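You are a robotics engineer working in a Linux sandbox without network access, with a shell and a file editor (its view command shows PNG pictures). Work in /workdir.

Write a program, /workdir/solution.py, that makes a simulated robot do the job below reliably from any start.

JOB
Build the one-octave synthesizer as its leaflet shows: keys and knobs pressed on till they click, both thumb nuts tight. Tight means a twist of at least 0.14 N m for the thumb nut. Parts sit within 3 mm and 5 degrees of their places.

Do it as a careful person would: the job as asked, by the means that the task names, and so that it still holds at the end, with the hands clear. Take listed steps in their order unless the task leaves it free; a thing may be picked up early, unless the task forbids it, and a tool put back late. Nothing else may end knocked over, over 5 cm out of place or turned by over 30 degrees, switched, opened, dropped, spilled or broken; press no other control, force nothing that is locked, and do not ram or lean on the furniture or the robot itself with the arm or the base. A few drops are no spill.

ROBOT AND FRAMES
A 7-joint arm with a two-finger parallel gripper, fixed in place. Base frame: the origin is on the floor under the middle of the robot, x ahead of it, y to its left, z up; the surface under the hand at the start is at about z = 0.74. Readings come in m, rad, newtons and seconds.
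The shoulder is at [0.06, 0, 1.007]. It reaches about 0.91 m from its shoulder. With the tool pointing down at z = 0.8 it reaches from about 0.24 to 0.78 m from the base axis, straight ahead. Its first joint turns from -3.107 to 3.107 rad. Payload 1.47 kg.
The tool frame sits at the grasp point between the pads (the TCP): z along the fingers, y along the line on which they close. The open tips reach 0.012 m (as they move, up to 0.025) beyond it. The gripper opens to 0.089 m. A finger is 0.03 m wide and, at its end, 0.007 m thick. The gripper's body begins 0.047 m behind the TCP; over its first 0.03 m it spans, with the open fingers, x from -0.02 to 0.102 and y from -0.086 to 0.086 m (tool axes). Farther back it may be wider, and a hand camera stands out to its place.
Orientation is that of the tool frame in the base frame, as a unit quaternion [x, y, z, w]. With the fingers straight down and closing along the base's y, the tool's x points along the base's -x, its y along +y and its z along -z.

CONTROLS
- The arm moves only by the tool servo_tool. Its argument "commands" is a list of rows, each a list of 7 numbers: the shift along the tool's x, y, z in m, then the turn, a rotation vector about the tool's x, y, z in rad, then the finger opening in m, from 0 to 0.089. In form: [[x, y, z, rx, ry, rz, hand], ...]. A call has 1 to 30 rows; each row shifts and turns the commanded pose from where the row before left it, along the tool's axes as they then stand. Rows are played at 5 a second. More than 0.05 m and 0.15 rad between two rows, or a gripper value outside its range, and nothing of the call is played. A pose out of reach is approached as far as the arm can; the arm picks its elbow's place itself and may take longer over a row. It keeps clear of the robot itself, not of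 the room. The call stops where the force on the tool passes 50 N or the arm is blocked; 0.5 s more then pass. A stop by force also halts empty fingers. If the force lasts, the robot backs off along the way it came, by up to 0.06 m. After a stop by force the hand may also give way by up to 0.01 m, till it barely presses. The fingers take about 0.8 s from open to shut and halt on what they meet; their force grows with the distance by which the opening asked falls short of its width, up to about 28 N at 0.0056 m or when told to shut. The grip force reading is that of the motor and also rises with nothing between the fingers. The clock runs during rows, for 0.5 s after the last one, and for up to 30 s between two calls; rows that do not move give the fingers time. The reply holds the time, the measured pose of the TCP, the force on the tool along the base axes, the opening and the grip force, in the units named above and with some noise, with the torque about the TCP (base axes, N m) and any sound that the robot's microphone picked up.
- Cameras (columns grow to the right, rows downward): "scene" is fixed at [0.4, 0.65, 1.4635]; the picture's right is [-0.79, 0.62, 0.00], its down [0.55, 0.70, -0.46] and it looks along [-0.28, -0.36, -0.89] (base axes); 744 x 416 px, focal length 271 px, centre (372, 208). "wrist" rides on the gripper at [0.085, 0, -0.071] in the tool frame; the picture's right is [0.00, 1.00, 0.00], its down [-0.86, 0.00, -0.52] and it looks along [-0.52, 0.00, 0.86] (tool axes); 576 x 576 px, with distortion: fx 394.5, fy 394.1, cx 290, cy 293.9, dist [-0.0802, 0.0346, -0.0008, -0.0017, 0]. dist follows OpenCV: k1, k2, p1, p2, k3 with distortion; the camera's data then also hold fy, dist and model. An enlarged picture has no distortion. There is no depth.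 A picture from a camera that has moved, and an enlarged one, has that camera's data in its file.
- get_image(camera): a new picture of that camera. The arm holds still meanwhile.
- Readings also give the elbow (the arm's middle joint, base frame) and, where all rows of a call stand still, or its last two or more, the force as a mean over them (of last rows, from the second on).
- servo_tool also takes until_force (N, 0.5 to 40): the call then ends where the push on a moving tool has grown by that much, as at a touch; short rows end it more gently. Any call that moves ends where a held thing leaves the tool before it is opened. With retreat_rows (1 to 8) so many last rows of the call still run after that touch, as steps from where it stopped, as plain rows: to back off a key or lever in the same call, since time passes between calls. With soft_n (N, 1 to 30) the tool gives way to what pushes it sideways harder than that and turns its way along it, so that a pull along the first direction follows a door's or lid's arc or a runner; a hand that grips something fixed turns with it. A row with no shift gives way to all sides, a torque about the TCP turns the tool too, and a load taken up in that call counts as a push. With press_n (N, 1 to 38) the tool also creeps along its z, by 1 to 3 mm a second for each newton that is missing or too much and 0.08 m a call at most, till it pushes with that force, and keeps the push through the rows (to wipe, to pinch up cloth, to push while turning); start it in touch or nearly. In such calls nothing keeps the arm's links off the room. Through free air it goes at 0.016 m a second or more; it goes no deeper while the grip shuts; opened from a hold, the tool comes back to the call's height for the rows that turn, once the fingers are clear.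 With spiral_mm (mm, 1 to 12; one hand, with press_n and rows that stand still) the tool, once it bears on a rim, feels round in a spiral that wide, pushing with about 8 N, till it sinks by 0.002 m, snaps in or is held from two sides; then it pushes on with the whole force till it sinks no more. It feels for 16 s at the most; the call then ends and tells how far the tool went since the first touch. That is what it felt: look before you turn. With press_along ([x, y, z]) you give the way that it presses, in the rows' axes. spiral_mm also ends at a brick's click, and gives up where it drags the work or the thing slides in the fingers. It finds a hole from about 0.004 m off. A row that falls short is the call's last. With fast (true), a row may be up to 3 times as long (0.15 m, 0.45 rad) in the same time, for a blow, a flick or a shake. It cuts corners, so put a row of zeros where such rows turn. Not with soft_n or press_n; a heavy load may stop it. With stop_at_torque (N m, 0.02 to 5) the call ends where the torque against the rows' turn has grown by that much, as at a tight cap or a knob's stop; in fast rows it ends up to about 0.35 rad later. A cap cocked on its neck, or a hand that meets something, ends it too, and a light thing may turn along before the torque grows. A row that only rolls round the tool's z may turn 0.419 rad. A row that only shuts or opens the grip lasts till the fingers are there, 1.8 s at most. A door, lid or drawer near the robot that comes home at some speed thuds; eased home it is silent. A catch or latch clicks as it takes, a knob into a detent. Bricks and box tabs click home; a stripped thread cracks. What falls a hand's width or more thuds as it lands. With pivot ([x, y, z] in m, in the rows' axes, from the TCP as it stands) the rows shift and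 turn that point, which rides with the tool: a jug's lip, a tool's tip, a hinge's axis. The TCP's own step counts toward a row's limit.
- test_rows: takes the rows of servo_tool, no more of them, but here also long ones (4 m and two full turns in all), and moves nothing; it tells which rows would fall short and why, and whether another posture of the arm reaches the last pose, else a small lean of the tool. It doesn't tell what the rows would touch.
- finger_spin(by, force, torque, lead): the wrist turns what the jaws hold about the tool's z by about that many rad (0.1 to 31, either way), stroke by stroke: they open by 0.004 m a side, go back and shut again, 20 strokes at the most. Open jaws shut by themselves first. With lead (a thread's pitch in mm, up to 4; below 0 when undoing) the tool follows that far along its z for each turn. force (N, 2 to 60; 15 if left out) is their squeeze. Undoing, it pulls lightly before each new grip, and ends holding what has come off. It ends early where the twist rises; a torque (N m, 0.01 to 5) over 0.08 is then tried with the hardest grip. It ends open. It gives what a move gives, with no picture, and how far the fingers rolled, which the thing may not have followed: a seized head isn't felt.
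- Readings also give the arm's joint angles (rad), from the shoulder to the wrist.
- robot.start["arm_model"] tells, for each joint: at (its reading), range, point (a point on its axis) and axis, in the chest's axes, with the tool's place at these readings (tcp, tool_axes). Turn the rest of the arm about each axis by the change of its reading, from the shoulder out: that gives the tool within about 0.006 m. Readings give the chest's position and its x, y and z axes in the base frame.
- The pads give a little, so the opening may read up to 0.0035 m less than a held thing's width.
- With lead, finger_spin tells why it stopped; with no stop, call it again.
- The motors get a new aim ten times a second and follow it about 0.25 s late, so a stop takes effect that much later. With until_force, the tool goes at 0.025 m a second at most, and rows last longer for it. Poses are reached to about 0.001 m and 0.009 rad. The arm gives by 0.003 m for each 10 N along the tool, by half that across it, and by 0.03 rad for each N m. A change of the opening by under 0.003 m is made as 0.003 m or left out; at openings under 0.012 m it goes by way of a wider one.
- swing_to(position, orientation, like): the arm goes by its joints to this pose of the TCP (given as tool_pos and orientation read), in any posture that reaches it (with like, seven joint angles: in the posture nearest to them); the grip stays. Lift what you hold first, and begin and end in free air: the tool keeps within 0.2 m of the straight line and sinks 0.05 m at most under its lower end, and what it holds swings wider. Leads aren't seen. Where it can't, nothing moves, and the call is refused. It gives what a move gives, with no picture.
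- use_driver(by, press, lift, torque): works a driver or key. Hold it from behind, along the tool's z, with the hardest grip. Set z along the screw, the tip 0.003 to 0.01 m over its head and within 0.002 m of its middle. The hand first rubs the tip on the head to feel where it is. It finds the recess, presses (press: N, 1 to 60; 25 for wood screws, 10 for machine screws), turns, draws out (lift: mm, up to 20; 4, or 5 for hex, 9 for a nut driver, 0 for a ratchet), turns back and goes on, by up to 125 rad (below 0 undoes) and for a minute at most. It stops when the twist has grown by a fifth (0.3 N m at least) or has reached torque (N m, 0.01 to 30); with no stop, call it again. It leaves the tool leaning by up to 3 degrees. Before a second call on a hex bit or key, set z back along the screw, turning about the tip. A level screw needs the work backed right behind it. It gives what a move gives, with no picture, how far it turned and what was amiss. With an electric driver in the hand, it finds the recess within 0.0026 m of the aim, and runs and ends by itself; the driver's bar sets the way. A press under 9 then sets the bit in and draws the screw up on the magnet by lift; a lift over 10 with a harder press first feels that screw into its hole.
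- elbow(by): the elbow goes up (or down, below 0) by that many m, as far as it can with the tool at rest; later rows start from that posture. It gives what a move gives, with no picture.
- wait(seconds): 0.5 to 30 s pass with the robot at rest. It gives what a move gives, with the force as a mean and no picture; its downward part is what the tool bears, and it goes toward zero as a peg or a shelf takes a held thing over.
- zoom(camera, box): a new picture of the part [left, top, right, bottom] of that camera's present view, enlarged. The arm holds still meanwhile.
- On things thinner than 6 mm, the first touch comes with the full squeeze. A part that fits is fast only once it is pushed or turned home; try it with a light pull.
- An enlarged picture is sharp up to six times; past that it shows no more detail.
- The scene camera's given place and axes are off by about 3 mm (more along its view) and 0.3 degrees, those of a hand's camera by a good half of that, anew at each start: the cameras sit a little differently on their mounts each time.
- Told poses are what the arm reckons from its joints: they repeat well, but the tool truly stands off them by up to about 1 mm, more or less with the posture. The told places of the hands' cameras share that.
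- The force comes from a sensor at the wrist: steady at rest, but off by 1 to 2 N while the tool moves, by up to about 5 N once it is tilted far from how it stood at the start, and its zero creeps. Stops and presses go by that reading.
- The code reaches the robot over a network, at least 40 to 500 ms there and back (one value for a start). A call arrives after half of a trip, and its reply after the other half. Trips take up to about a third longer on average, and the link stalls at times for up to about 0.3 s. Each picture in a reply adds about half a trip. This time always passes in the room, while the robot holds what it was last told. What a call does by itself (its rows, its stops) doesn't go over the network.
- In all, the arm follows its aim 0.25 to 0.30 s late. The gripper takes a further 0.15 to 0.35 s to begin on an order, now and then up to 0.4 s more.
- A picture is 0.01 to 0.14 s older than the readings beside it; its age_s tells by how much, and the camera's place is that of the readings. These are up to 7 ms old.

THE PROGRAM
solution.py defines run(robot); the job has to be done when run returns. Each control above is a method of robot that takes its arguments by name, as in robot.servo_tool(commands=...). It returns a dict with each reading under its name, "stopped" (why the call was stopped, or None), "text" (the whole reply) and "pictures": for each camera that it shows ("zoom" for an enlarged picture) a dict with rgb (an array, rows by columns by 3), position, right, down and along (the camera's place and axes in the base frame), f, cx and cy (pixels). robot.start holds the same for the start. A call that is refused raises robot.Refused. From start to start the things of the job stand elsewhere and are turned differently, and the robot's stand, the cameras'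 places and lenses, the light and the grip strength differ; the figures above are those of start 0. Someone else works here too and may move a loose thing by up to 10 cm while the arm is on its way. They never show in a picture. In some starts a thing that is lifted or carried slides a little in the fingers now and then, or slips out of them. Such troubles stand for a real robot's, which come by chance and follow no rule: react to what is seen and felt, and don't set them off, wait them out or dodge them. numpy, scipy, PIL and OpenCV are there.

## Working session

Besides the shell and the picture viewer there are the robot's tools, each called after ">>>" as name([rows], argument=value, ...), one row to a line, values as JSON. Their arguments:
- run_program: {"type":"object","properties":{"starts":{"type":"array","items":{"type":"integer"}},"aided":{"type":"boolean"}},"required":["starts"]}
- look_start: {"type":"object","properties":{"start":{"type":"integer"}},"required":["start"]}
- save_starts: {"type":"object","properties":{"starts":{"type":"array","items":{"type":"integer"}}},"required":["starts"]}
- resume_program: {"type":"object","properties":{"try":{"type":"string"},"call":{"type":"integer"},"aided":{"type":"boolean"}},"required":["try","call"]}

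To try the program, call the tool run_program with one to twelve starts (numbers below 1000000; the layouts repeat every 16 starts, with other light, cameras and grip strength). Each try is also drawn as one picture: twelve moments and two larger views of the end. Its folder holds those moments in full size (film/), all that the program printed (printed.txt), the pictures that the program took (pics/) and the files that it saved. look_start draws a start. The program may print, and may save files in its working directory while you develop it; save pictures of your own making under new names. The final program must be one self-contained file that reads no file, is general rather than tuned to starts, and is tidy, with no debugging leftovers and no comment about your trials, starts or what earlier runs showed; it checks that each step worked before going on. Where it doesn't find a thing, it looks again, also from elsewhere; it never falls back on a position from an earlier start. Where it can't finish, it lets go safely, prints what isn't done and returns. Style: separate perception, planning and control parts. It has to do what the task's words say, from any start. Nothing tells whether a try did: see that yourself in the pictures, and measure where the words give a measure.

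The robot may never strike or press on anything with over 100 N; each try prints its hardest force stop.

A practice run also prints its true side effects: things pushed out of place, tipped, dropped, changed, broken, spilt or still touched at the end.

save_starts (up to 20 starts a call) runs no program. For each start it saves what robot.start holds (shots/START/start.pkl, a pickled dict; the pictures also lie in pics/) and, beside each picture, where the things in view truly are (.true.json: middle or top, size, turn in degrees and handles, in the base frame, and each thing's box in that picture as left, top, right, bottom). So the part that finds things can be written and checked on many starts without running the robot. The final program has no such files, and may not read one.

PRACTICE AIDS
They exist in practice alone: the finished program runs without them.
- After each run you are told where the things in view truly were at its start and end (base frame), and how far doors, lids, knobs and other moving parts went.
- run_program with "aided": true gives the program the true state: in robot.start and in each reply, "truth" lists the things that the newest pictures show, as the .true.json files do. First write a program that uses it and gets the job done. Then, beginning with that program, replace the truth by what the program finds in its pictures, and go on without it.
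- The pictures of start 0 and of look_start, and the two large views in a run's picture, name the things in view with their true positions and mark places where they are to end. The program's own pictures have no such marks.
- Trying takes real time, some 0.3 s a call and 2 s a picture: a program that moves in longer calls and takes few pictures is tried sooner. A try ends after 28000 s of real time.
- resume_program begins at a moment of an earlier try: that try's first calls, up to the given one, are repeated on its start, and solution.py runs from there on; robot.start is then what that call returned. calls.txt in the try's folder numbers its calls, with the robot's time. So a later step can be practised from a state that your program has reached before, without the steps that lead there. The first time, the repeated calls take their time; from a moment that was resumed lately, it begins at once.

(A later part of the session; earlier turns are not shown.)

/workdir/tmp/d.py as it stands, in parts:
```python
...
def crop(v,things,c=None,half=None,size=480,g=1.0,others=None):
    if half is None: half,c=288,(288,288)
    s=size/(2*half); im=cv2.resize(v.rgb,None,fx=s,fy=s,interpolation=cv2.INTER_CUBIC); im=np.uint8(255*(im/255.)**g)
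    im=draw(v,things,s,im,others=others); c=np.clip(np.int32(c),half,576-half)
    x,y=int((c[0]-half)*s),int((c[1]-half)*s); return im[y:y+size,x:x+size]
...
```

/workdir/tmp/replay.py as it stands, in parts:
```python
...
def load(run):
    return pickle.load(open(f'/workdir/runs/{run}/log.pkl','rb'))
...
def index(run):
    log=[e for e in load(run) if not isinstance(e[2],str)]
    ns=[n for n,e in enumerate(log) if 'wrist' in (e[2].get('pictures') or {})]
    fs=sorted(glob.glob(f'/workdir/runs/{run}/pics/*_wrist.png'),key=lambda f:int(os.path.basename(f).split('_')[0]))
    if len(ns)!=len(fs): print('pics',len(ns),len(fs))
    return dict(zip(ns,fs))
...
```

View /workdir/tmp/m.png

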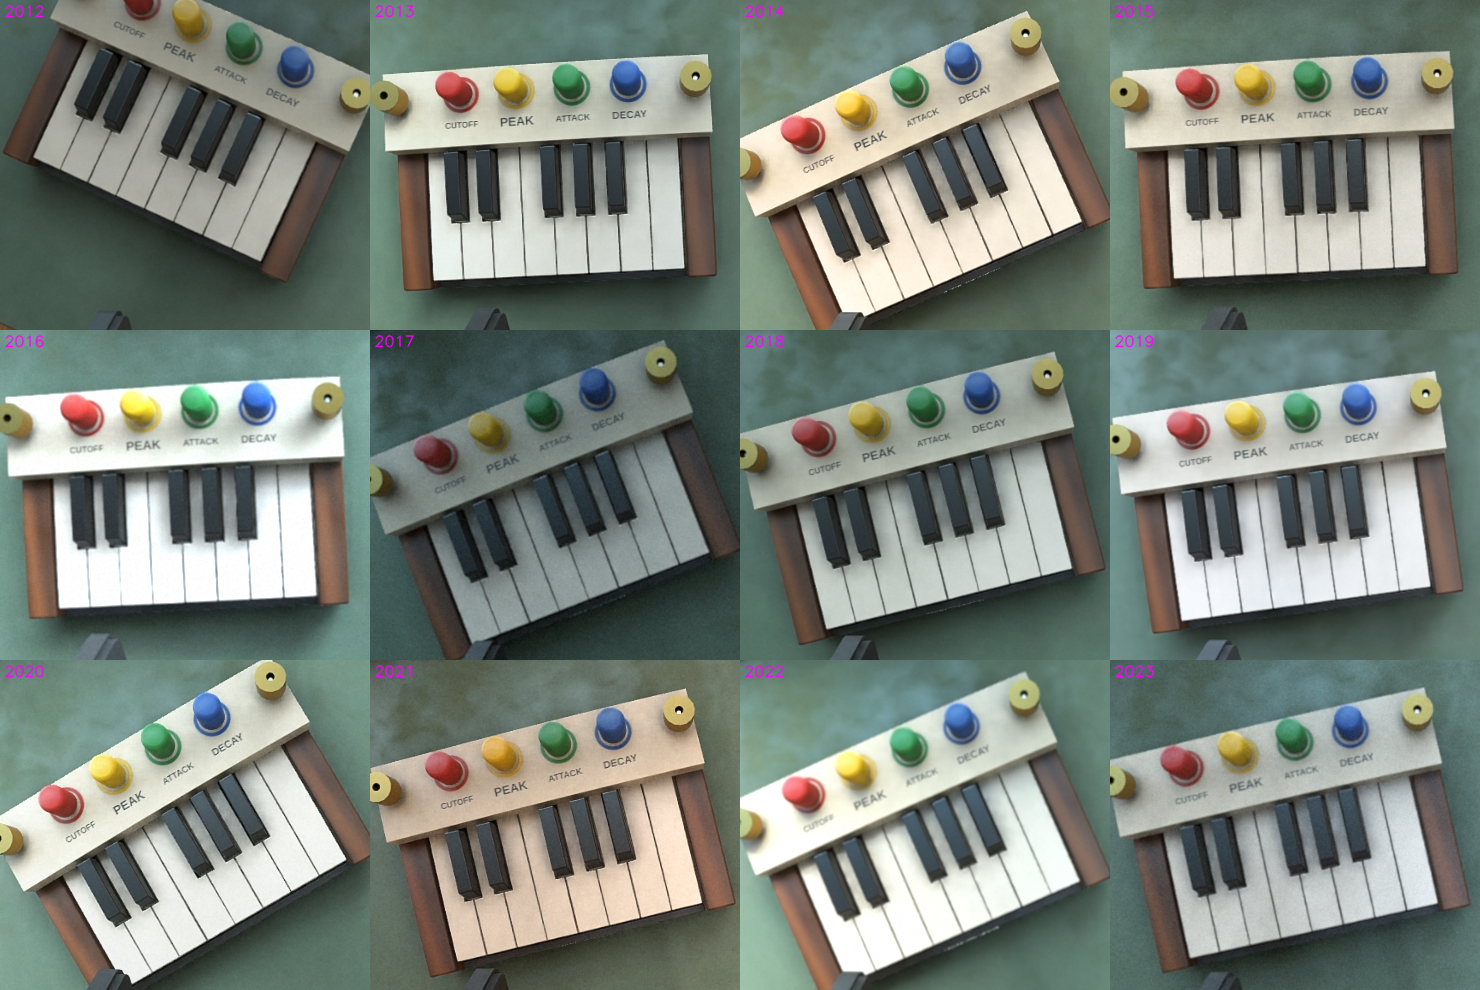

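```bash
cd /workdir && cat bak/src_029/g_job.py
```

```text
# ======================================================================================================
# The job
# ======================================================================================================

NUT_TORQUE = 0.2  # N m, aimed at
NUT_TIGHT = 0.16  # N m, accepted where the pads slip first; the job asks for 0.14
THREAD_PITCH = 0.8  # mm
SAFE_HOVER = 78  # mm; a part's underside this high clears everything on the case


class Job:
    def __init__(self, robot):
        self.arm = Arm(robot)
        self.kinematics = Kinematics(robot.start)
        self.planner = Planner(self.kinematics, self.arm.camera)
        self.world = None
        self.grasp = None  # the last one made
        self.lookouts = []  # the poses from which the case's portraits were taken
        self.done = 0

    @property
    def needed(self):
        """How many parts of each kind should be lying about."""
        held = [self.arm.held.kind] if self.arm.held else []
        return Counter(step.kind for step in STEPS[self.done:]) - Counter(held)

    # Getting about

    def obstacles(self):
        return self.world.obstacles() if self.world else []

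    def travel(self, goal):
        """Goes up, across and down to a pose in free air."""
        arm = self.arm
        first, stops = self.planner.route(arm.joints, arm.aim, goal, arm.width, arm.held, self.obstacles())
        if stops is None:
            self.planner.failed.append(goal)
            raise Setback("there is no free way")
        if gap(arm.aim, first)[0] > 0.002:
            arm.move(first)
        for pose, joints in stops:
            if not arm.swing(pose, joints):
                postures = np.linspace(arm.joints, joints, 6)[1:-1]
                way = [(self.kinematics.forward(posture)[0], posture) for posture in postures]
                for via, posture in way + [(pose, joints)]:
                    if not arm.swing(via, posture):
                        arm.move(via)
        if gap(arm.aim, goal)[0] > 0.002:
            arm.move(goal, guard=12 if lowest(carried(goal, arm.width, arm.held)) < 0.07 else None)
        if np.greater(gap(arm.pose, goal), (0.005, 0.05)).any():
            self.planner.failed.append(goal)
            raise Setback("the arm didn't get there")

    # Looking

    def look_from(self, tools):
        """Pictures from those of the poses that the arm gets to."""
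        if not self.arm.held:
            self.arm.grip(0.089)
        views = []
        for tool in tools:
            if tool is not None:
                with suppress(Setback):
                    self.travel(tool)
                    views.append(self.arm.look())
        return views

    def above(self, point, distance, veer=0.0):
        return self.planner.overhead(np.r_[point[:2], TABLE_Z], distance, self.obstacles(), veer)

    def either_side(self, point, distance, veer=0.0):
        """Two viewpoints that show how high the things round a point are."""
        aside = turn(z=self.kinematics.bearing(point) + veer)[:3, 1] * distance / 4
        return [self.above(point + side * aside, distance, veer) for side in (-1, 1)]

    def find_case(self):
        """Looks over the table from high up, for its edges, the case and the leaflet."""
        views = []
        for radius, lean in ((0.46, 0.15), (0.36, 0.0), (0.55, 0.1)):
            tools = []
            for bearing in np.arange(105, -75, -35) * DEG:
                tool = hand_down(bearing, np.arcsin(-self.arm.camera[0, 2]) + lean)
                eye = self.kinematics.polar(radius, bearing, 0.56)
                tools.append(shift(*eye - (tool @ self.arm.camera)[:3, 3]) @ tool)
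            views += self.look_from(tools)
            table = Table(views)
            found = [result for view in views for result in Scan(view, table, []).things(rests("case"))]
            best = max(found, key=lambda result: result.support, default=None)
            if best and best.support > 0.6:
                self.world = World(table, best.thing)
                return
        raise Failure("the case isn't to be seen")

    def calibrate_camera(self):
        """Looks at the case from several sides, to measure it and the camera's place; tells whether that worked."""
        case, back = self.world.case, heading(self.world.case.pose[:3, 1])
        stations = (0, 0.5, 0.36), (90, 0.1, 0.22), (90, 0.6, 0.24), (0, 0, 0.2), (-90, 0.1, 0.22), (-140, 0.45, 0.26)
        tools = [self.planner.viewpoint(case.centre, distance, back + yaw * DEG, pitch, self.obstacles())
                 for yaw, pitch, distance in stations]
        result = calibrate(self.look_from(tools), case)
        if result:
            self.arm.mount, self.world.case = result
        return bool(result)

    def take_portraits(self):
        """Pictures of the case as it now is, against which a part that falls on it will show."""
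        self.lookouts = self.either_side(self.world.case.centre, 0.32)
        self.world.portraits = self.look_from(self.lookouts)
        for view in self.world.portraits:  # a stray part that is there already is blotted out
            view.smooth[grow(view.silhouette([thing for thing in self.world.loose if not thing.grounded]), 3)] = 0

    def take_stock(self, tools, caution=1.0):
        """Updates the case's place and the loose parts with pictures from these poses."""
        self.world.update(self.look_from(tools + (self.lookouts if self.world.lost else [])), self.needed, caution)

    def survey(self, distance, veer, caution=1.0):
        """Looks at all of the table that the arm can reach."""
        points = []
        radii = np.linspace(0.2 + 0.38 * distance, 0.88 - 0.46 * distance, int(np.ceil(0.82 / distance)))
        for count, radius in enumerate(radii):
            ring = [self.kinematics.polar(radius, bearing) for bearing in np.arange(-2.2, 2.2, 0.02) * (-1) ** count]
            ring = [point for point in ring if self.world.table.margin(point) > 0.04]
            stops = int(np.ceil(len(ring) * 0.02 * radius / (0.52 * distance))) + 1
            points += [ring[i] for i in np.linspace(0, len(ring) - 1, stops).astype(int) if ring]
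        self.take_stock([self.above(point, distance, veer) for point in points], caution)

    # Taking and laying down

    def miss(self, thing, reason):
        """Forgets a part that couldn't be taken; gives the setback that has it looked for."""
        self.world.forget([thing])
        self.world.doubted.append(thing.centre)
        return Setback(reason, thing.centre, thing.kind)

    def inspect(self, thing, grasp):
        """Finds a part exactly, from just short of the grasp; tells whether the grasp still suits it."""
        self.travel(short_of(grasp.pose(thing)))
        view = self.arm.look()
        result = identify(view, thing, self.world.obstacles(without=thing))
        if result.support < (0.55 if thing.grounded else 0.35):
            raise self.miss(thing, f"the {thing.kind} isn't where it was seen")
        same = result.thing.kind == thing.kind and gap(result.thing.pose, thing.pose)[1] < 25 * DEG
        thing.kind, thing.shape, thing.pose = result.thing.kind, result.thing.shape, result.thing.pose
        if same and thing.kind == "END key" and grasp.up is None:
            # The end key is a plain bar; only its label tells which end goes to the back.
            thing.evidence += label_darkness(view, thing, 50) - label_darkness(view, thing, -50)
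            if thing.evidence < 1.5:
                thing.pose, thing.evidence = thing.pose @ turn(z=np.pi), 2.5 - thing.evidence
                return False
        return same

    def slide_free(self, thing, touch):
        """Draws a part that the fingers can't get round into the open, by a light touch on its top."""
        arm = self.arm
        arm.grip(LOOKING_GAP)
        if self.inspect(thing, touch):
            arm.grip(0.0)
            tool = touch.pose(thing)
            if arm.move(lifted(tool, 0.015), guard=5) and not arm.move(shift(z=-0.005) @ tool, step=0.002, guard=3):
                arm.drag(touch.slide)
            arm.rise(0.04)
            raise self.miss(thing, f"the {thing.kind} was hemmed in")

    def pick(self, thing, grasp):
        """Takes a part up; False if the close look calls for another grasp."""
        arm = self.arm
        arm.grip(max(grasp.opening, LOOKING_GAP))
        others = [other for other in self.world.obstacles(without=thing) if other is not self.world.leaflet]
        if not (self.inspect(thing, grasp) and self.planner.has_room(thing, grasp, others, 0.0005)):
            return False
        tool = grasp.pose(thing)
        tool = tool if thing.grounded or thing.kind == "panel" else unrolled(tool)
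        arm.grip(grasp.opening)
        if arm.settle(lifted(tool, 0.024), guard=10):
            arm.move(tool, step=0.005, guard=4)
        if gap(arm.pose, tool)[0] > (0.0025 if thing.grounded else 0.006):
            arm.move(lifted(arm.aim, 0.04))
            self.planner.failed += [] if thing.grounded else [tool]
            raise self.miss(thing, f"the fingers met something beside the {thing.kind}")
        arm.squeeze(grasp.least_width)
        self.world.forget([thing])
        self.grasp, arm.held = grasp, self.see_gripped(thing, grasp)
        if arm.held is None or not arm.rise(0.035, guard=None if thing.grounded else 8):
            arm.release(0.016)
            arm.move(lifted(arm.aim, 0.04))
            raise self.miss(thing, f"the fingers didn't get the {thing.kind}")
        arm.clicked = False
        return True

    def see_gripped(self, thing, grasp):
        """How a part sits between the shut fingers; None if it doesn't."""
        view, play = self.arm.look(), np.linalg.norm(grasp.skew)
        closed = grasp.least_width < self.arm.width < grasp.width + 0.004
        if not thing.grounded or self.world.case.hides(thing.centre[None], view.eye):
            held, thing = closed or (not thing.grounded and self.arm.width > 0.006), grasp.turned(thing)
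        else:
            guesses = [grasp.turned(thing, share) for share in ((0, 0.5, 1) if play else [0])]
            fits = [fit_on_table(view, guess, 0.002 + 0.012 * play, 0.02 + play / 4, self.obstacles())
                    for guess in guesses]
            best = max(fits, key=lambda result: result.support)
            held, thing = closed and best.support > 0.3, best.thing
        return thing.at(inverse(view.hand.pose) @ thing.pose) if held else None

    def put_down(self):
        """Lays the held part on a free spot of the table, the way up that its grasp is meant for."""
        arm = self.arm
        up = UP if self.grasp.up is None else self.grasp.up
        goal, tool = self.planner.set_down(self.world, arm.held, up, arm.aim)
        if goal is None:
            raise Failure(f"there is no free spot for the {arm.held.kind}")
        self.travel(shift(z=0.03) @ tool)
        if not arm.move(tool, step=0.005, guard=3) and gap(arm.pose, tool)[0] > 0.012:
            arm.rise(0.03)
            self.planner.crowded.append(goal.centre)
            raise Setback("something is in the way on the table", goal.centre)
        arm.release(0.012)
        back = lifted(arm.aim, 0.01) @ shift(z=-0.02)
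        arm.move(back, shift(z=0.035) @ back, step=0.015)
        self.world.loose.append(goal)

    # Fitting

    def see_held(self, view):
        """Checks how the part sits in the fingers; it may have slid down or swung between the pads."""
        held, tool = self.arm.held, view.hand.pose
        pads = tool @ shift(z=tip_length(self.arm.width) - 0.004)
        thing, others = held.at(tool @ held.pose), [self.world.case]
        still = fit(view, thing, pads, np.zeros(6), others)
        slid = fit(view, thing, pads, [0.002, 0.0005, 0.008, 0.005, 0.25, 0.005], others)
        if slid.support > max(0.35, still.support + 0.1):
            self.arm.held = held.at(inverse(tool) @ slid.thing.pose)

    def see_case(self, view, reach):
        """Measures where the case stands, past the hand and what it holds."""
        case = self.world.case
        result = fit(view, case, case.pose, [reach, reach, 0.0015, 0, 0, 6 * reach], view.load)
        if result.support < 0.4:
            raise Setback("the case isn't where it was", case.centre)
        self.world.case = result.thing

    def over_place(self, step, height):
        """The pose of the tool that holds the part over its place, with its underside at this height (mm)."""
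        held, place = self.arm.held, step.pose(self.world.case, height)
        if step.kind not in ROUND:
            return place @ inverse(held.pose)
        for yaw in (90, 60, 120, 30, 150, 0, 180):
            tool = place @ turn(z=yaw * DEG - heading(held.pose[0, :3])) @ inverse(held.pose)
            if clearance([hand(tool, self.arm.width)], self.world.fixtures[1:]) > 0.02:
                break
        return tool

    def underside(self):
        """The heights (mm) of the corners of the held part's underside."""
        corners = self.arm.held.shape.corners
        pose = inverse(self.world.case.pose) @ self.arm.pose @ self.arm.held.pose
        return transform(pose, corners[corners[:, 2] < MM])[:, 2] / MM

    def lower_into_place(self, step):
        """Lines the held part up over its pins and lowers it on to them."""
        arm, fitting = self.arm, FITTINGS[step.kind]
        self.travel(self.over_place(step, SAFE_HOVER))
        view = arm.look()
        self.see_held(view)
        self.see_case(view, 0.007)
        for dx, dy in ((0, 0), (0, 0), (0, -1), (0, 1), (0.8, 0), (-0.8, 0)):
            arm.settle(self.over_place(step, fitting.hover))
            view = arm.look()
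            self.see_held(view)
            self.see_case(view, 0.004 if step.kind in ROUND else 0.002)
            aside = shift(*self.world.case.pose[:3, :3] @ (dx * MM, dy * MM, 0))
            arm.settle(aside @ self.over_place(step, fitting.hover))
            for _ in range(3):
                drop = self.over_place(step, fitting.release)[2, 3] - arm.aim[2, 3]
                if arm.move(shift(z=drop) @ arm.aim, step=0.0015, guard=5, soft=1.5):
                    break
                if step.kind in ROUND:
                    if self.underside().max() > fitting.engaged:
                        arm.feel_for_hole()
                    break
            self.see_held(arm.look())
            if self.underside().max() < fitting.engaged:
                return
            arm.rise((fitting.hover + 2 - self.underside().min()) * MM)
        arm.held.evidence -= 4
        raise Setback(f"the {step.name} doesn't go on")

    def touch(self, step):
        """Feels with the shut fingers whether a part is down in its place; gives the pose of that touch, or None."""
        arm = self.arm
        top = transform(step.pose(self.world.case), (0, FITTINGS[step.kind].press_y * MM, SHAPES[step.kind].high[2]))
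        contact = shift(*top) @ hand_down(heading(arm.aim[:3, 0])) @ shift(z=-tip_length(0.0))
        arm.move(shift(z=0.016) @ contact)
        arm.grip(0.0)
        felt = not arm.move(shift(z=-0.007) @ contact, step=0.002, guard=3)
        proud = arm.pose[2, 3] - contact[2, 3]
        arm.move(shift(z=max(proud, 0) + 0.005) @ contact)
        return contact if felt and abs(proud) < 0.0035 else None

    def press_home(self, step):
        """Presses on a part with the shut fingers until it clicks, if it is one that does."""
        arm, forces = self.arm, FITTINGS[step.kind].forces
        contact = self.touch(step)
        if contact is None:
            arm.rise(0.03)
            raise Setback(f"the {step.name} isn't down in its place", arm.pose[:3, 3], step.kind)
        inward = -turn(z=self.kinematics.bearing(contact[:3, 3]))[:3, 0]
        for force in forces:
            if not arm.clicked:
                # The arm yields outward under a push, so it aims a little inward to keep the case from sliding.
                arm.move(shift(*0.03 * (0.12 * inward - UP)) @ contact, step=0.0015, guard=force)
                arm.move(shift(z=0.005) @ contact)
        arm.rise(0.03)
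        if forces and not arm.clicked:
            raise Failure(f"the {step.name} doesn't click")

    def tighten(self, step):
        """Takes a new, upright hold of the nut on its stud, screws it down and feels whether it is down."""
        arm = self.arm
        tips = transform(arm.pose @ arm.held.pose, (0, 0, 0.0055))
        upright = shift(*tips) @ hand_down(heading(arm.aim[:3, 0])) @ shift(z=-tip_length(arm.width))
        arm.release(0.01)
        arm.settle(upright)
        tight = any(arm.spin(NUT_TORQUE, THREAD_PITCH) >= NUT_TIGHT for _ in range(7))
        arm.grip(0.036)
        arm.move(shift(z=0.02) @ upright)
        down = self.touch(step) is not None
        arm.rise(0.03)
        if not (tight and down):
            raise Failure(f"the {step.name} doesn't get tight")

    def fit_part(self, step):
        self.lower_into_place(step)
        if step.kind == "thumb nut":
            self.tighten(step)
        else:
            self.arm.release(0.006)
            self.arm.rise(0.02)
            self.press_home(step)

    def fell_into_place(self, step):
        """Tells whether a part that slipped has landed on its own pins; the hand then goes above it."""
        place = step.pose(self.world.case)
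        for thing in self.world.loose:
            if (thing.kind == step.kind != "thumb nut" and not self.world.doubts(thing)
                    and gap(thing.pose, place)[0] < 0.004 and thing.upright):
                self.arm.grip(0.02)
                self.travel(place @ shift(z=0.09) @ hand_down(FITTINGS[step.kind].yaws[0] * DEG))
                self.world.forget([thing])
                self.world.doubted.append(thing.centre)
                return True
        return False

    # The steps

    def recover(self, setback, attempt):
        """Looks again, where the trouble was and, if a part is still missing, everywhere; then frees the hand."""
        world, veer = self.world, 0.5 * (attempt % 3 - 1)
        world.lost = setback.lost or world.lost
        if setback.place is not None:
            self.take_stock(self.either_side(setback.place, 0.33, veer))
        for distance, caution in ((0.36, 0.5), (0.28, 0.0), (0.44, 0.0)):
            if world.missing(self.needed) and (spare := world.surplus(self.needed)):
                self.take_stock([self.above(thing.centre, 0.24, veer) for thing in spare])
            if world.missing(self.needed):
                self.survey(distance, veer, caution)
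            if not world.lost:
                break
        else:
            raise Failure(f"the {world.lost} isn't to be found")
        if self.arm.held:
            self.put_down()

    def carry_out(self, step):
        """Gets a part ready, fits it, and starts over after a setback."""
        world, planner, setback = self.world, self.planner, None
        planner.failed, planner.crowded, world.doubted = [], [], []
        for attempt in range(30):
            try:
                if setback:
                    self.recover(setback, attempt)
                    setback = None
                if self.fell_into_place(step):
                    return self.press_home(step)
                thing, grasp = planner.next_pick(world, step.kind)
                if thing is None:
                    planner.failed.clear()
                    parts = [thing for thing in world.loose if thing.kind == step.kind]
                    if parts:
                        raise self.miss(parts[attempt % len(parts)], f"no {step.kind} can be taken")
                    raise Setback(f"no {step.kind} is in sight", lost=step.kind)
                if grasp.slide is not None:
                    self.slide_free(thing, grasp)
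                elif self.pick(thing, grasp):
                    if grasp.up is None:
                        return self.fit_part(step)
                    self.put_down()
            except Setback as trouble:
                print(f"{step.name}: {trouble}")
                setback = trouble
        raise Failure(f"the {step.name} can't be fitted")

    def build(self):
        self.arm.rise(0.1)
        if not any(self.find_case() or self.calibrate_camera() for _ in range(3)):
            raise Failure("the case can't be measured")
        self.take_portraits()
        for distance, veer in ((0.42, 0.0), (0.36, 0.5), (0.3, -0.5)):
            if self.world.missing(self.needed):
                self.survey(distance, veer)
        for step in STEPS:
            self.carry_out(step)
            self.done += 1
            self.world.case = replace(self.world.case, shape=assembly(self.done))
            self.take_portraits()

    def stand_clear(self):
        """Lays down what is still held, on the table or else on what is under it, and takes the hand away."""
        arm = self.arm
        for _ in range(3):
            with suppress(Setback, Failure, arm.robot.Refused):
                if arm.held:
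                    self.put_down()
        with suppress(Setback, arm.robot.Refused):
            if arm.held:
                arm.rise(-lowest(carried(arm.aim, arm.width, arm.held)), guard=3)
                arm.release(0.012)
                arm.rise(0.08)
            self.look_from(self.lookouts[:1])


def run(robot):
    job = Job(robot)
    try:
        job.build()
    except Exception as trouble:  # whatever it was, the hand has to end empty and clear
        print(f"Gave up: {trouble}")
        job.stand_clear()
    left = [step.name for step in STEPS[job.done:]]
    print("Not done: " + ", ".join(left) if left else "The synthesizer is built.")
```

```bash
cd /workdir && head -5 runs/037_start2016/calls.txt | cut -c1-400; wc runs/037_start2016/calls.txt; grep -n "soft_n" runs/037_start2016/calls.txt | cut -c1-260 | head -60
```

```text
1 1.5 s servo_tool
2 5.5 s swing_to
3 6.8 s wait
4 7.0 s get_image
5 9.1 s swing_to
 1177  4708 25737 runs/037_start2016/calls.txt
```

```bash
cd /workdir && ls runs/037_start2016/pics | head -6; ls runs/037_start2016/pics | wc -l; cat runs/037_start2016/pics/$(ls runs/037_start2016/pics | grep json | sed -n 10p) | head -c 600; echo; cat > tmp/retry.py <<'E'
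"""retry.py run: finds long stretches of pictures from nearly one place (repeated fitting)"""
import sys,glob,json,os,numpy as np
for run in sys.argv[1:]:
    fs=sorted(glob.glob(f'/workdir/runs/{run}/pics/*_wrist.json'),key=lambda f:int(os.path.basename(f).split('_')[0]))
    P=[];N=[]
    for f in fs:
        d=json.load(open(f)); P.append(d['position']); N.append(int(os.path.basename(f).split('_')[0]))
    P=np.array(P); i=0; out=[]
    while i<len(P):
        j=i
        while j+1<len(P) and np.linalg.norm(P[j+1,:2]-P[i,:2])<0.008: j+=1
        if j-i>=3: out.append((N[i],N[j],j-i+1))
        i=j+1
    print(run,out)
E
python3 tmp/retry.py $(ls runs | grep '^03[07]_')
```

```text
000_scene.json
000_scene.png
000_wrist.json
000_wrist.png
005_wrist.json
005_wrist.png
406
{"position": [0.3164, 0.4099, 0.9868], "right": [0.7076, 0.7067, 0.0], "down": [0.638, -0.639, 0.4296], "along": [0.3036, -0.3039, -0.9031], "f": 394.5, "cx": 290.0, "cy": 293.9, "fy": 394.1, "dist": [-0.0802, 0.0346, -0.0008, -0.0017, 0], "model": "radial", "age_s": 0.114}
030_start2000 []
030_start2001 []
030_start2002 [(497, 522, 5)]
030_start2003 []
030_start2004 []
030_start2005 []
030_start2006 []
030_start2007 []
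030_start2008 []
030_start2009 []
030_start2010 [(769, 846, 12)]
030_start2011 []
037_start2012 []
037_start2013 []
037_start2014 []
037_start2015 []
037_start2016 [(769, 812, 8), (821, 851, 5)]
037_start2017 [(449, 484, 7), (488, 524, 6), (547, 570, 5)]
037_start2018 []
037_start2019 [(773, 852, 13)]
037_start2020 []
037_start2021 []
037_start2022 []
037_start2023 []
```

```bash
cd /workdir && cat > tmp/pp.py <<'E'
"""pp.py cols size crop run:a:b ... : montage of a final run's wrist pictures between two call numbers"""
import sys,glob,os,cv2,numpy as np
cols,size=int(sys.argv[1]),int(sys.argv[2]); crop=[int(v) for v in sys.argv[3].split(',')]
ims=[]
for a in sys.argv[4:]:
    run,lo,hi=a.split(':')[:3]; st=int((a.split(':')+['1'])[3])
    fs=sorted(glob.glob(f'/workdir/runs/{run}/pics/*_wrist.png'),key=lambda f:int(os.path.basename(f).split('_')[0]))
    fs=[f for f in fs if int(lo)<=int(os.path.basename(f).split('_')[0])<=int(hi)][::st]
    for f in fs:
        im=cv2.imread(f)[crop[1]:crop[3],crop[0]:crop[2]]; im=cv2.resize(im,(size,int(size*im.shape[0]/im.shape[1])),interpolation=cv2.INTER_AREA)
        cv2.putText(im,run[-4:]+' '+os.path.basename(f).split('_')[0],(4,16),0,0.5,(0,255,255),1); ims.append(im)
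while len(ims)%cols: ims.append(ims[0]*0)
cv2.imwrite('/workdir/tmp/m.png',np.vstack([np.hstack(ims[i:i+cols]) for i in range(0,len(ims),cols)]))
E
python3 tmp/pp.py 4 380 0,0,576,576 037_start2016:755:780 037_start2017:438:460 037_start2019:760:785
```

```text
(no output)
```

View /workdir/tmp/m.png

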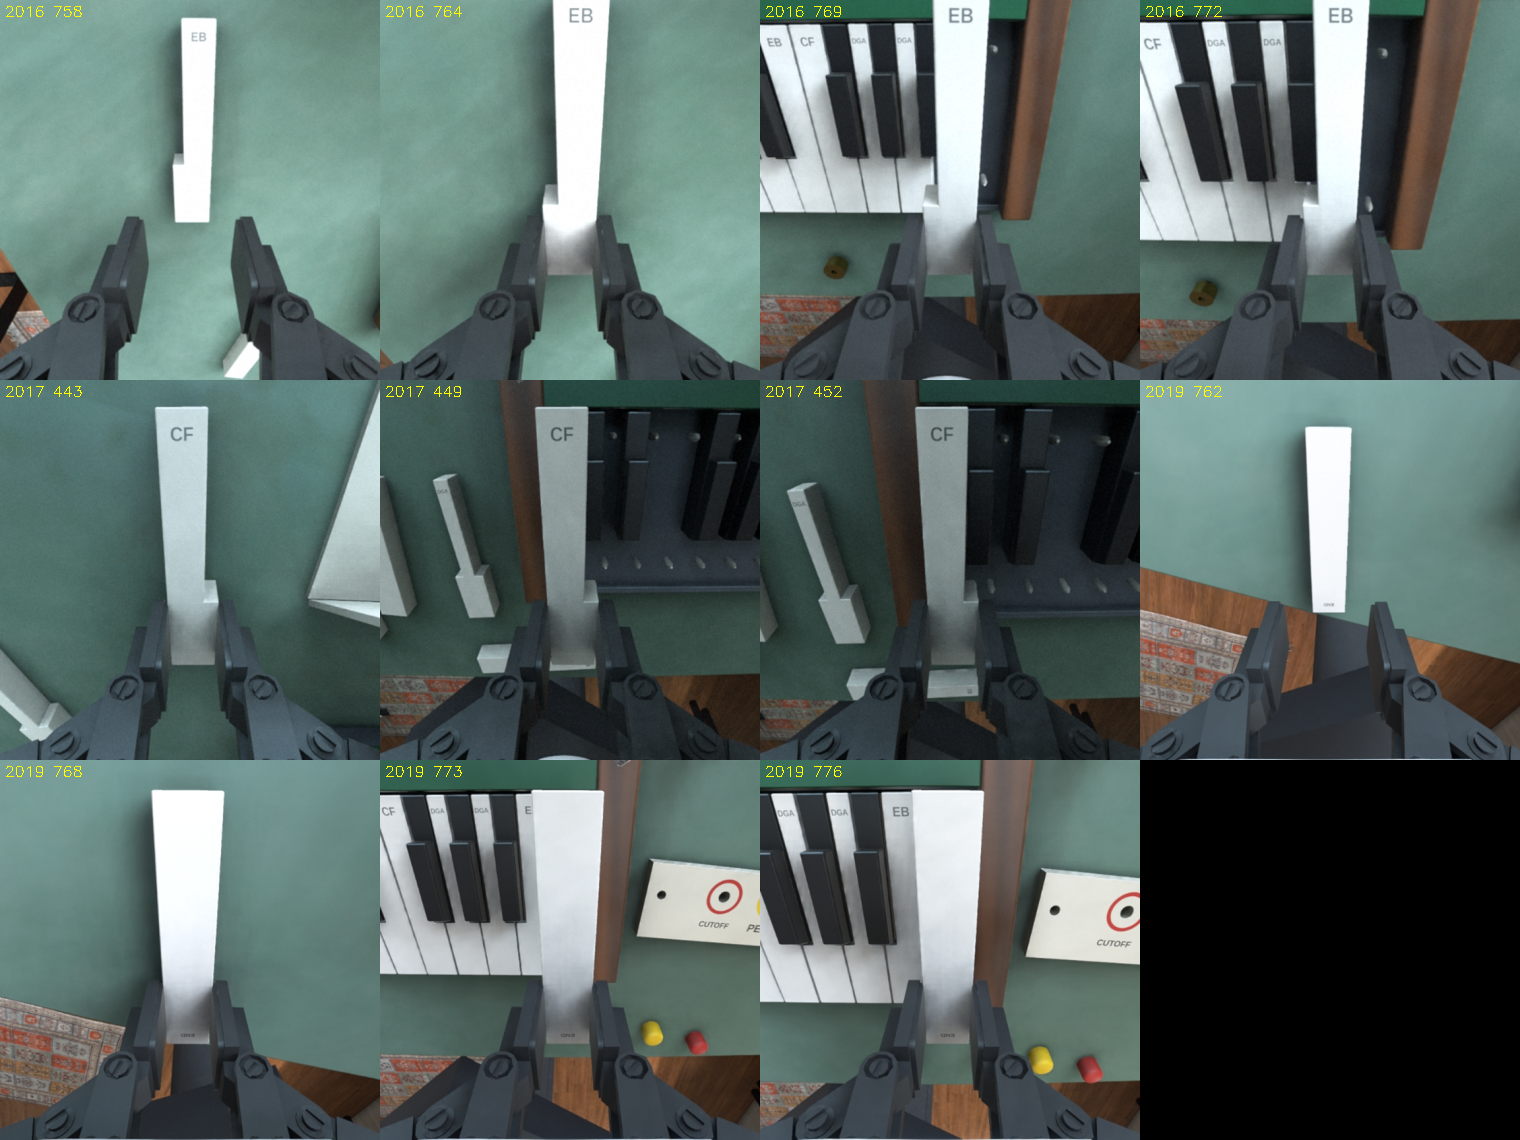

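```bash
cd /workdir && grep -n "def label_darkness" -A22 bak/src_029/*.py | cut -d- -f3- | cut -c1-130; grep -n "evidence" bak/src_029/*.py | cut -c1-170; cat tmp/dev.py; cat tmp/replay.py; grep -n "FITTINGS = " -B16 -A16 bak/src_029/*.py | cut -d- -f3-
```

```text
bak/src_029/d_find.py:102:def label_darkness(view, key, y):
    """How much print there is on a white key's top, about `y` from its middle; 0 if that isn't in view."""
    patch = view.patch(key.pose @ shift(0, y * MM, key.shape.high[2]), 8, 4.5)
    if patch is None:
        return 0.0
    patch = cv2.GaussianBlur(patch, (0, 0), 2)
    return float(np.percentile(cv2.morphologyEx(patch, cv2.MORPH_BLACKHAT, np.ones((21, 21))), 95))


def right_way_round(view, thing):
    """Tells whether a white key or a knob shows its hole just when, and just where, its pose has it in view."""
    if thing.kind in WHITE_ORDER and abs(thing.pose[2, 2]) > 0.8:
        return (hole_darkness(view, thing) > 0.2) == (thing.pose[2, 2] < 0)
    if thing.kind not in KNOB_X:
        return True
    radius = int(0.004 * view.focal[0] / np.linalg.norm(view.eye - thing.centre)) + 1
    darkness = cv2.morphologyEx(np.log(view.smooth.max(2) + 10), cv2.MORPH_BLACKHAT, disc(radius))
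    _, depth, _, spot = cv2.minMaxLoc(darkness * (shrink(view.silhouette([thing]), 2 * radius // 3) & view.clear))
    facing = unit(thing.centre - view.eye) @ thing.pose[:3, 2]
    if depth < 0.3:
        return facing < 0.5
    return facing > 0 and np.linalg.norm(view.project(thing.pose[:3, 3]) - spot) < 1.2 * radius


bak/src_029/z_dev.py:77:def label_darkness(*a):
    r = _ld(*a); print('    label', a[2], r); return r
_KEEP = False
_run = run
def run(robot):
    global _REC
    _REC = _Rec(robot); real = _sys.stdout; t0 = _time.process_time()
    np.set_printoptions(suppress=True, linewidth=200)
    if not _KEEP: _sys.stdout = open('out.txt', 'w', buffering=1)
    try: _run(_REC)
    except Exception:
        if _KEEP: raise
        print(_tb.format_exc())
    finally:
        if not _KEEP:
            print('cpu', _time.process_time() - t0); _sys.stdout = real
            _pickle.dump(_LOG, open('log.pkl', 'wb')); _pickle.dump(_DUMP, open('dump.pkl', 'wb'))
            L = [l.strip()[:110] for l in open('out.txt') if not l.startswith(' ')]
            print(' | '.join(L[-6:])[-300:])
bak/src_029/a_geometry.py:195:    evidence: float = 0.0  # that it points the way its pose says, where its shape doesn't tell
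bak/src_029/d_find.py:23:    def _outline(self, evidence):
bak/src_029/d_find.py:30:            _, score, _, cell = cv2.minMaxLoc(cv2.filter2D(evidence, -1, inside, borderType=cv2.BORDER_CONSTANT))
bak/src_029/d_find.py:78:def match_silhouette(view, evidence, pixel, span, thing):
bak/src_029/d_find.py:79:    """Slides the thing's silhouette over the half-size evidence round a pixel; gives the best gain and pose."""
bak/src_029/d_find.py:86:    window = cv2.getRectSubPix(evidence, (2 * (radius + span) + 1,) * 2, tuple(map(float, pixel // 2 + 1)))
bak/src_029/d_find.py:130:    def evidence(twin):
bak/src_029/d_find.py:142:    return max([thing, *twins], key=evidence) if thing.kind == "panel" else thing
bak/src_029/d_find.py:240:        evidence = np.float32((grow(blob, 2) & self.new) - self.empty)
bak/src_029/d_find.py:241:        half = np.pad(cv2.resize(evidence, None, fx=0.5, fy=0.5, interpolation=cv2.INTER_AREA), 1)
bak/src_029/d_find.py:287:        self.evidence = cv2.GaussianBlur(np.float32(np.where(alike, new - 0.1 * same, -0.7) * view.clear), (0, 0), 1.5)
bak/src_029/d_find.py:337:        return (self.evidence[y, x] * seen).mean(-1)
bak/src_029/g_job.py:146:            thing.evidence += label_darkness(view, thing, 50) - label_darkness(view, thing, -50)
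bak/src_029/g_job.py:147:            if thing.evidence < 1.5:
bak/src_029/g_job.py:148:                thing.pose, thing.evidence = thing.pose @ turn(z=np.pi), 2.5 - thing.evidence
bak/src_029/g_job.py:284:        arm.held.evidence -= 4
import sys,pickle,glob,json,time,os
sys.path.insert(0,'/workdir/tmp'); from mont import mont
SRC=''.join(open(f).read() for f in sorted(glob.glob('/workdir/src/[a-y]_*.py')))
open('/workdir/tmp/whole.py','w').write(SRC)
from whole import *
import whole
np.set_printoptions(precision=3,suppress=True,linewidth=200)
CAMT=np.eye(4); CAMT[:3,3]=0.085,0,-0.071; CAMT[:3,:3]=np.array([[0,1,0],[-0.8551,0,-0.5184],[-0.5184,0,0.8551]]).T
def draw(v,things,scale=1,im=None,col=(255,0,255),others=None):
    if im is None: im=cv2.resize(v.rgb,None,fx=scale,fy=scale,interpolation=cv2.INTER_CUBIC)
    for t in things:
        e=Edges(v,t,[o for o in things if o is not t] if others is None else others,4)
        if len(e.pixels)==0: continue
        off,w=e.nearest(1.2)
        for u,k in zip((e.pixels+0.5)*scale-0.5,w):
            cv2.circle(im,(int(round(u[0])),int(round(u[1]))),0 if scale<1.5 else 1,col if k>0.2 else (255,128,0),-1)
    return im
"""replay(run, upto): feeds the logged replies to the run's own solution (or current with cur=True) and collects FITS"""
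import sys,pickle,types,io,contextlib,os,numpy as np,cv2,glob
class End(BaseException): pass
def load(run):
    return pickle.load(open(f'/workdir/runs/{run}/log.pkl','rb'))
import functools
@functools.cache
def index(run):
    log=[e for e in load(run) if not isinstance(e[2],str)]
    ns=[n for n,e in enumerate(log) if 'wrist' in (e[2].get('pictures') or {})]
    fs=sorted(glob.glob(f'/workdir/runs/{run}/pics/*_wrist.png'),key=lambda f:int(os.path.basename(f).split('_')[0]))
    if len(ns)!=len(fs): print('pics',len(ns),len(fs))
    return dict(zip(ns,fs))
def calls(run): return [e for e in load(run) if not isinstance(e[2],str)]
def pic(run,n):
    ix=index(run); n=max(k for k in ix if k<=n)
    return cv2.imread(ix[n])[...,::-1].copy()
class Fake:
    class Refused(Exception): pass
    def __init__(s,run,upto):
        s.run=run; s.log=load(run); s.i=0; s.n=0; s.upto=upto
        s.start=s.fill(s.log[0][2])
    def fill(s,r):
        r=dict(r)
        if r.get('pictures'): r['pictures']={c:dict(p,rgb=pic(s.run,s.n)) if c=='wrist' else p for c,p in r['pictures'].items()}
        return r
    def __getattr__(s,name):
        def call(**k):
            s.i+=1
            if s.i>=len(s.log) or s.n>=s.upto: raise End()
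            nm,kw,r=s.log[s.i]
            if nm!=name: print('DIVERGED',s.n,nm,name); raise End()
            if isinstance(r,str): raise s.Refused(r)
            s.n+=1
            return s.fill(r)
        return call
def replay(run,upto=10**9,cur=False,quiet=True):
    src=open('/workdir/solution.py' if cur or not os.path.exists(f'/workdir/runs/{run}/solution.py') else f'/workdir/runs/{run}/solution.py').read()
    m=types.ModuleType('sol'); sys.modules['sol']=m; exec(compile(src,'sol.py','exec'),m.__dict__); m._KEEP=True
    with contextlib.redirect_stdout(io.StringIO() if quiet else sys.stdout):
        try: m.run(Fake(run,upto))
        except End: pass
    return m
LEAFLET = Shape([Solid(rectangle(-211, 211, -9, 200), rectangle(-232, 232, 147, 200), 0, 270)], spacing=12)


@dataclass(frozen=True)
class Fitting:
    """How a kind of part is held and put on. Heights are those of its underside above the table, in mm."""
    pinch: tuple  # where the finger tips hold it, in its own frame
    yaws: tuple  # the directions of the camera side in that frame, in degrees
    hover: float  # just clear of everything under it
    engaged: float  # it only gets this low with its holes on their pins
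    release: float
    press_y: float = 0  # where it is pressed, from its middle
    forces: tuple = ()  # the pushes to try until it clicks


ANY_WAY = tuple(range(90, 450, 30))

            "panel": Fitting((0, 0, 6), (0, 180), 65, 50, 40.5, -14),
            "thumb nut": Fitting((0, 0, 4), ANY_WAY, 64, 55, 50.5),
            **dict.fromkeys(WHITE_ORDER, Fitting((0, -33, 12.5), (90,), 48, 24.5, 22, -33, (14, 20, 28))),
            **dict.fromkeys(KNOB_X, Fitting((0, 0, 4), ANY_WAY, 65, 54, 49.5, 0, (24, 30, 36)))}


@dataclass(frozen=True)
class Step:
    name: str
    kind: str
    place: tuple  # in the case's frame, mm

    def pose(self, case, height=None):
        """The part's pose in its place, or at a height straight above it."""
        x, y, z = self.place
        return case.pose @ shift(x * MM, y * MM, (z if height is None else height) * MM)
```

```bash
cd /workdir && python3 tmp/pp.py 5 300 0,0,576,576 037_start2019:745:762 030_start2010:745:770 037_start2016:781:851
```

```text
(no output)
```

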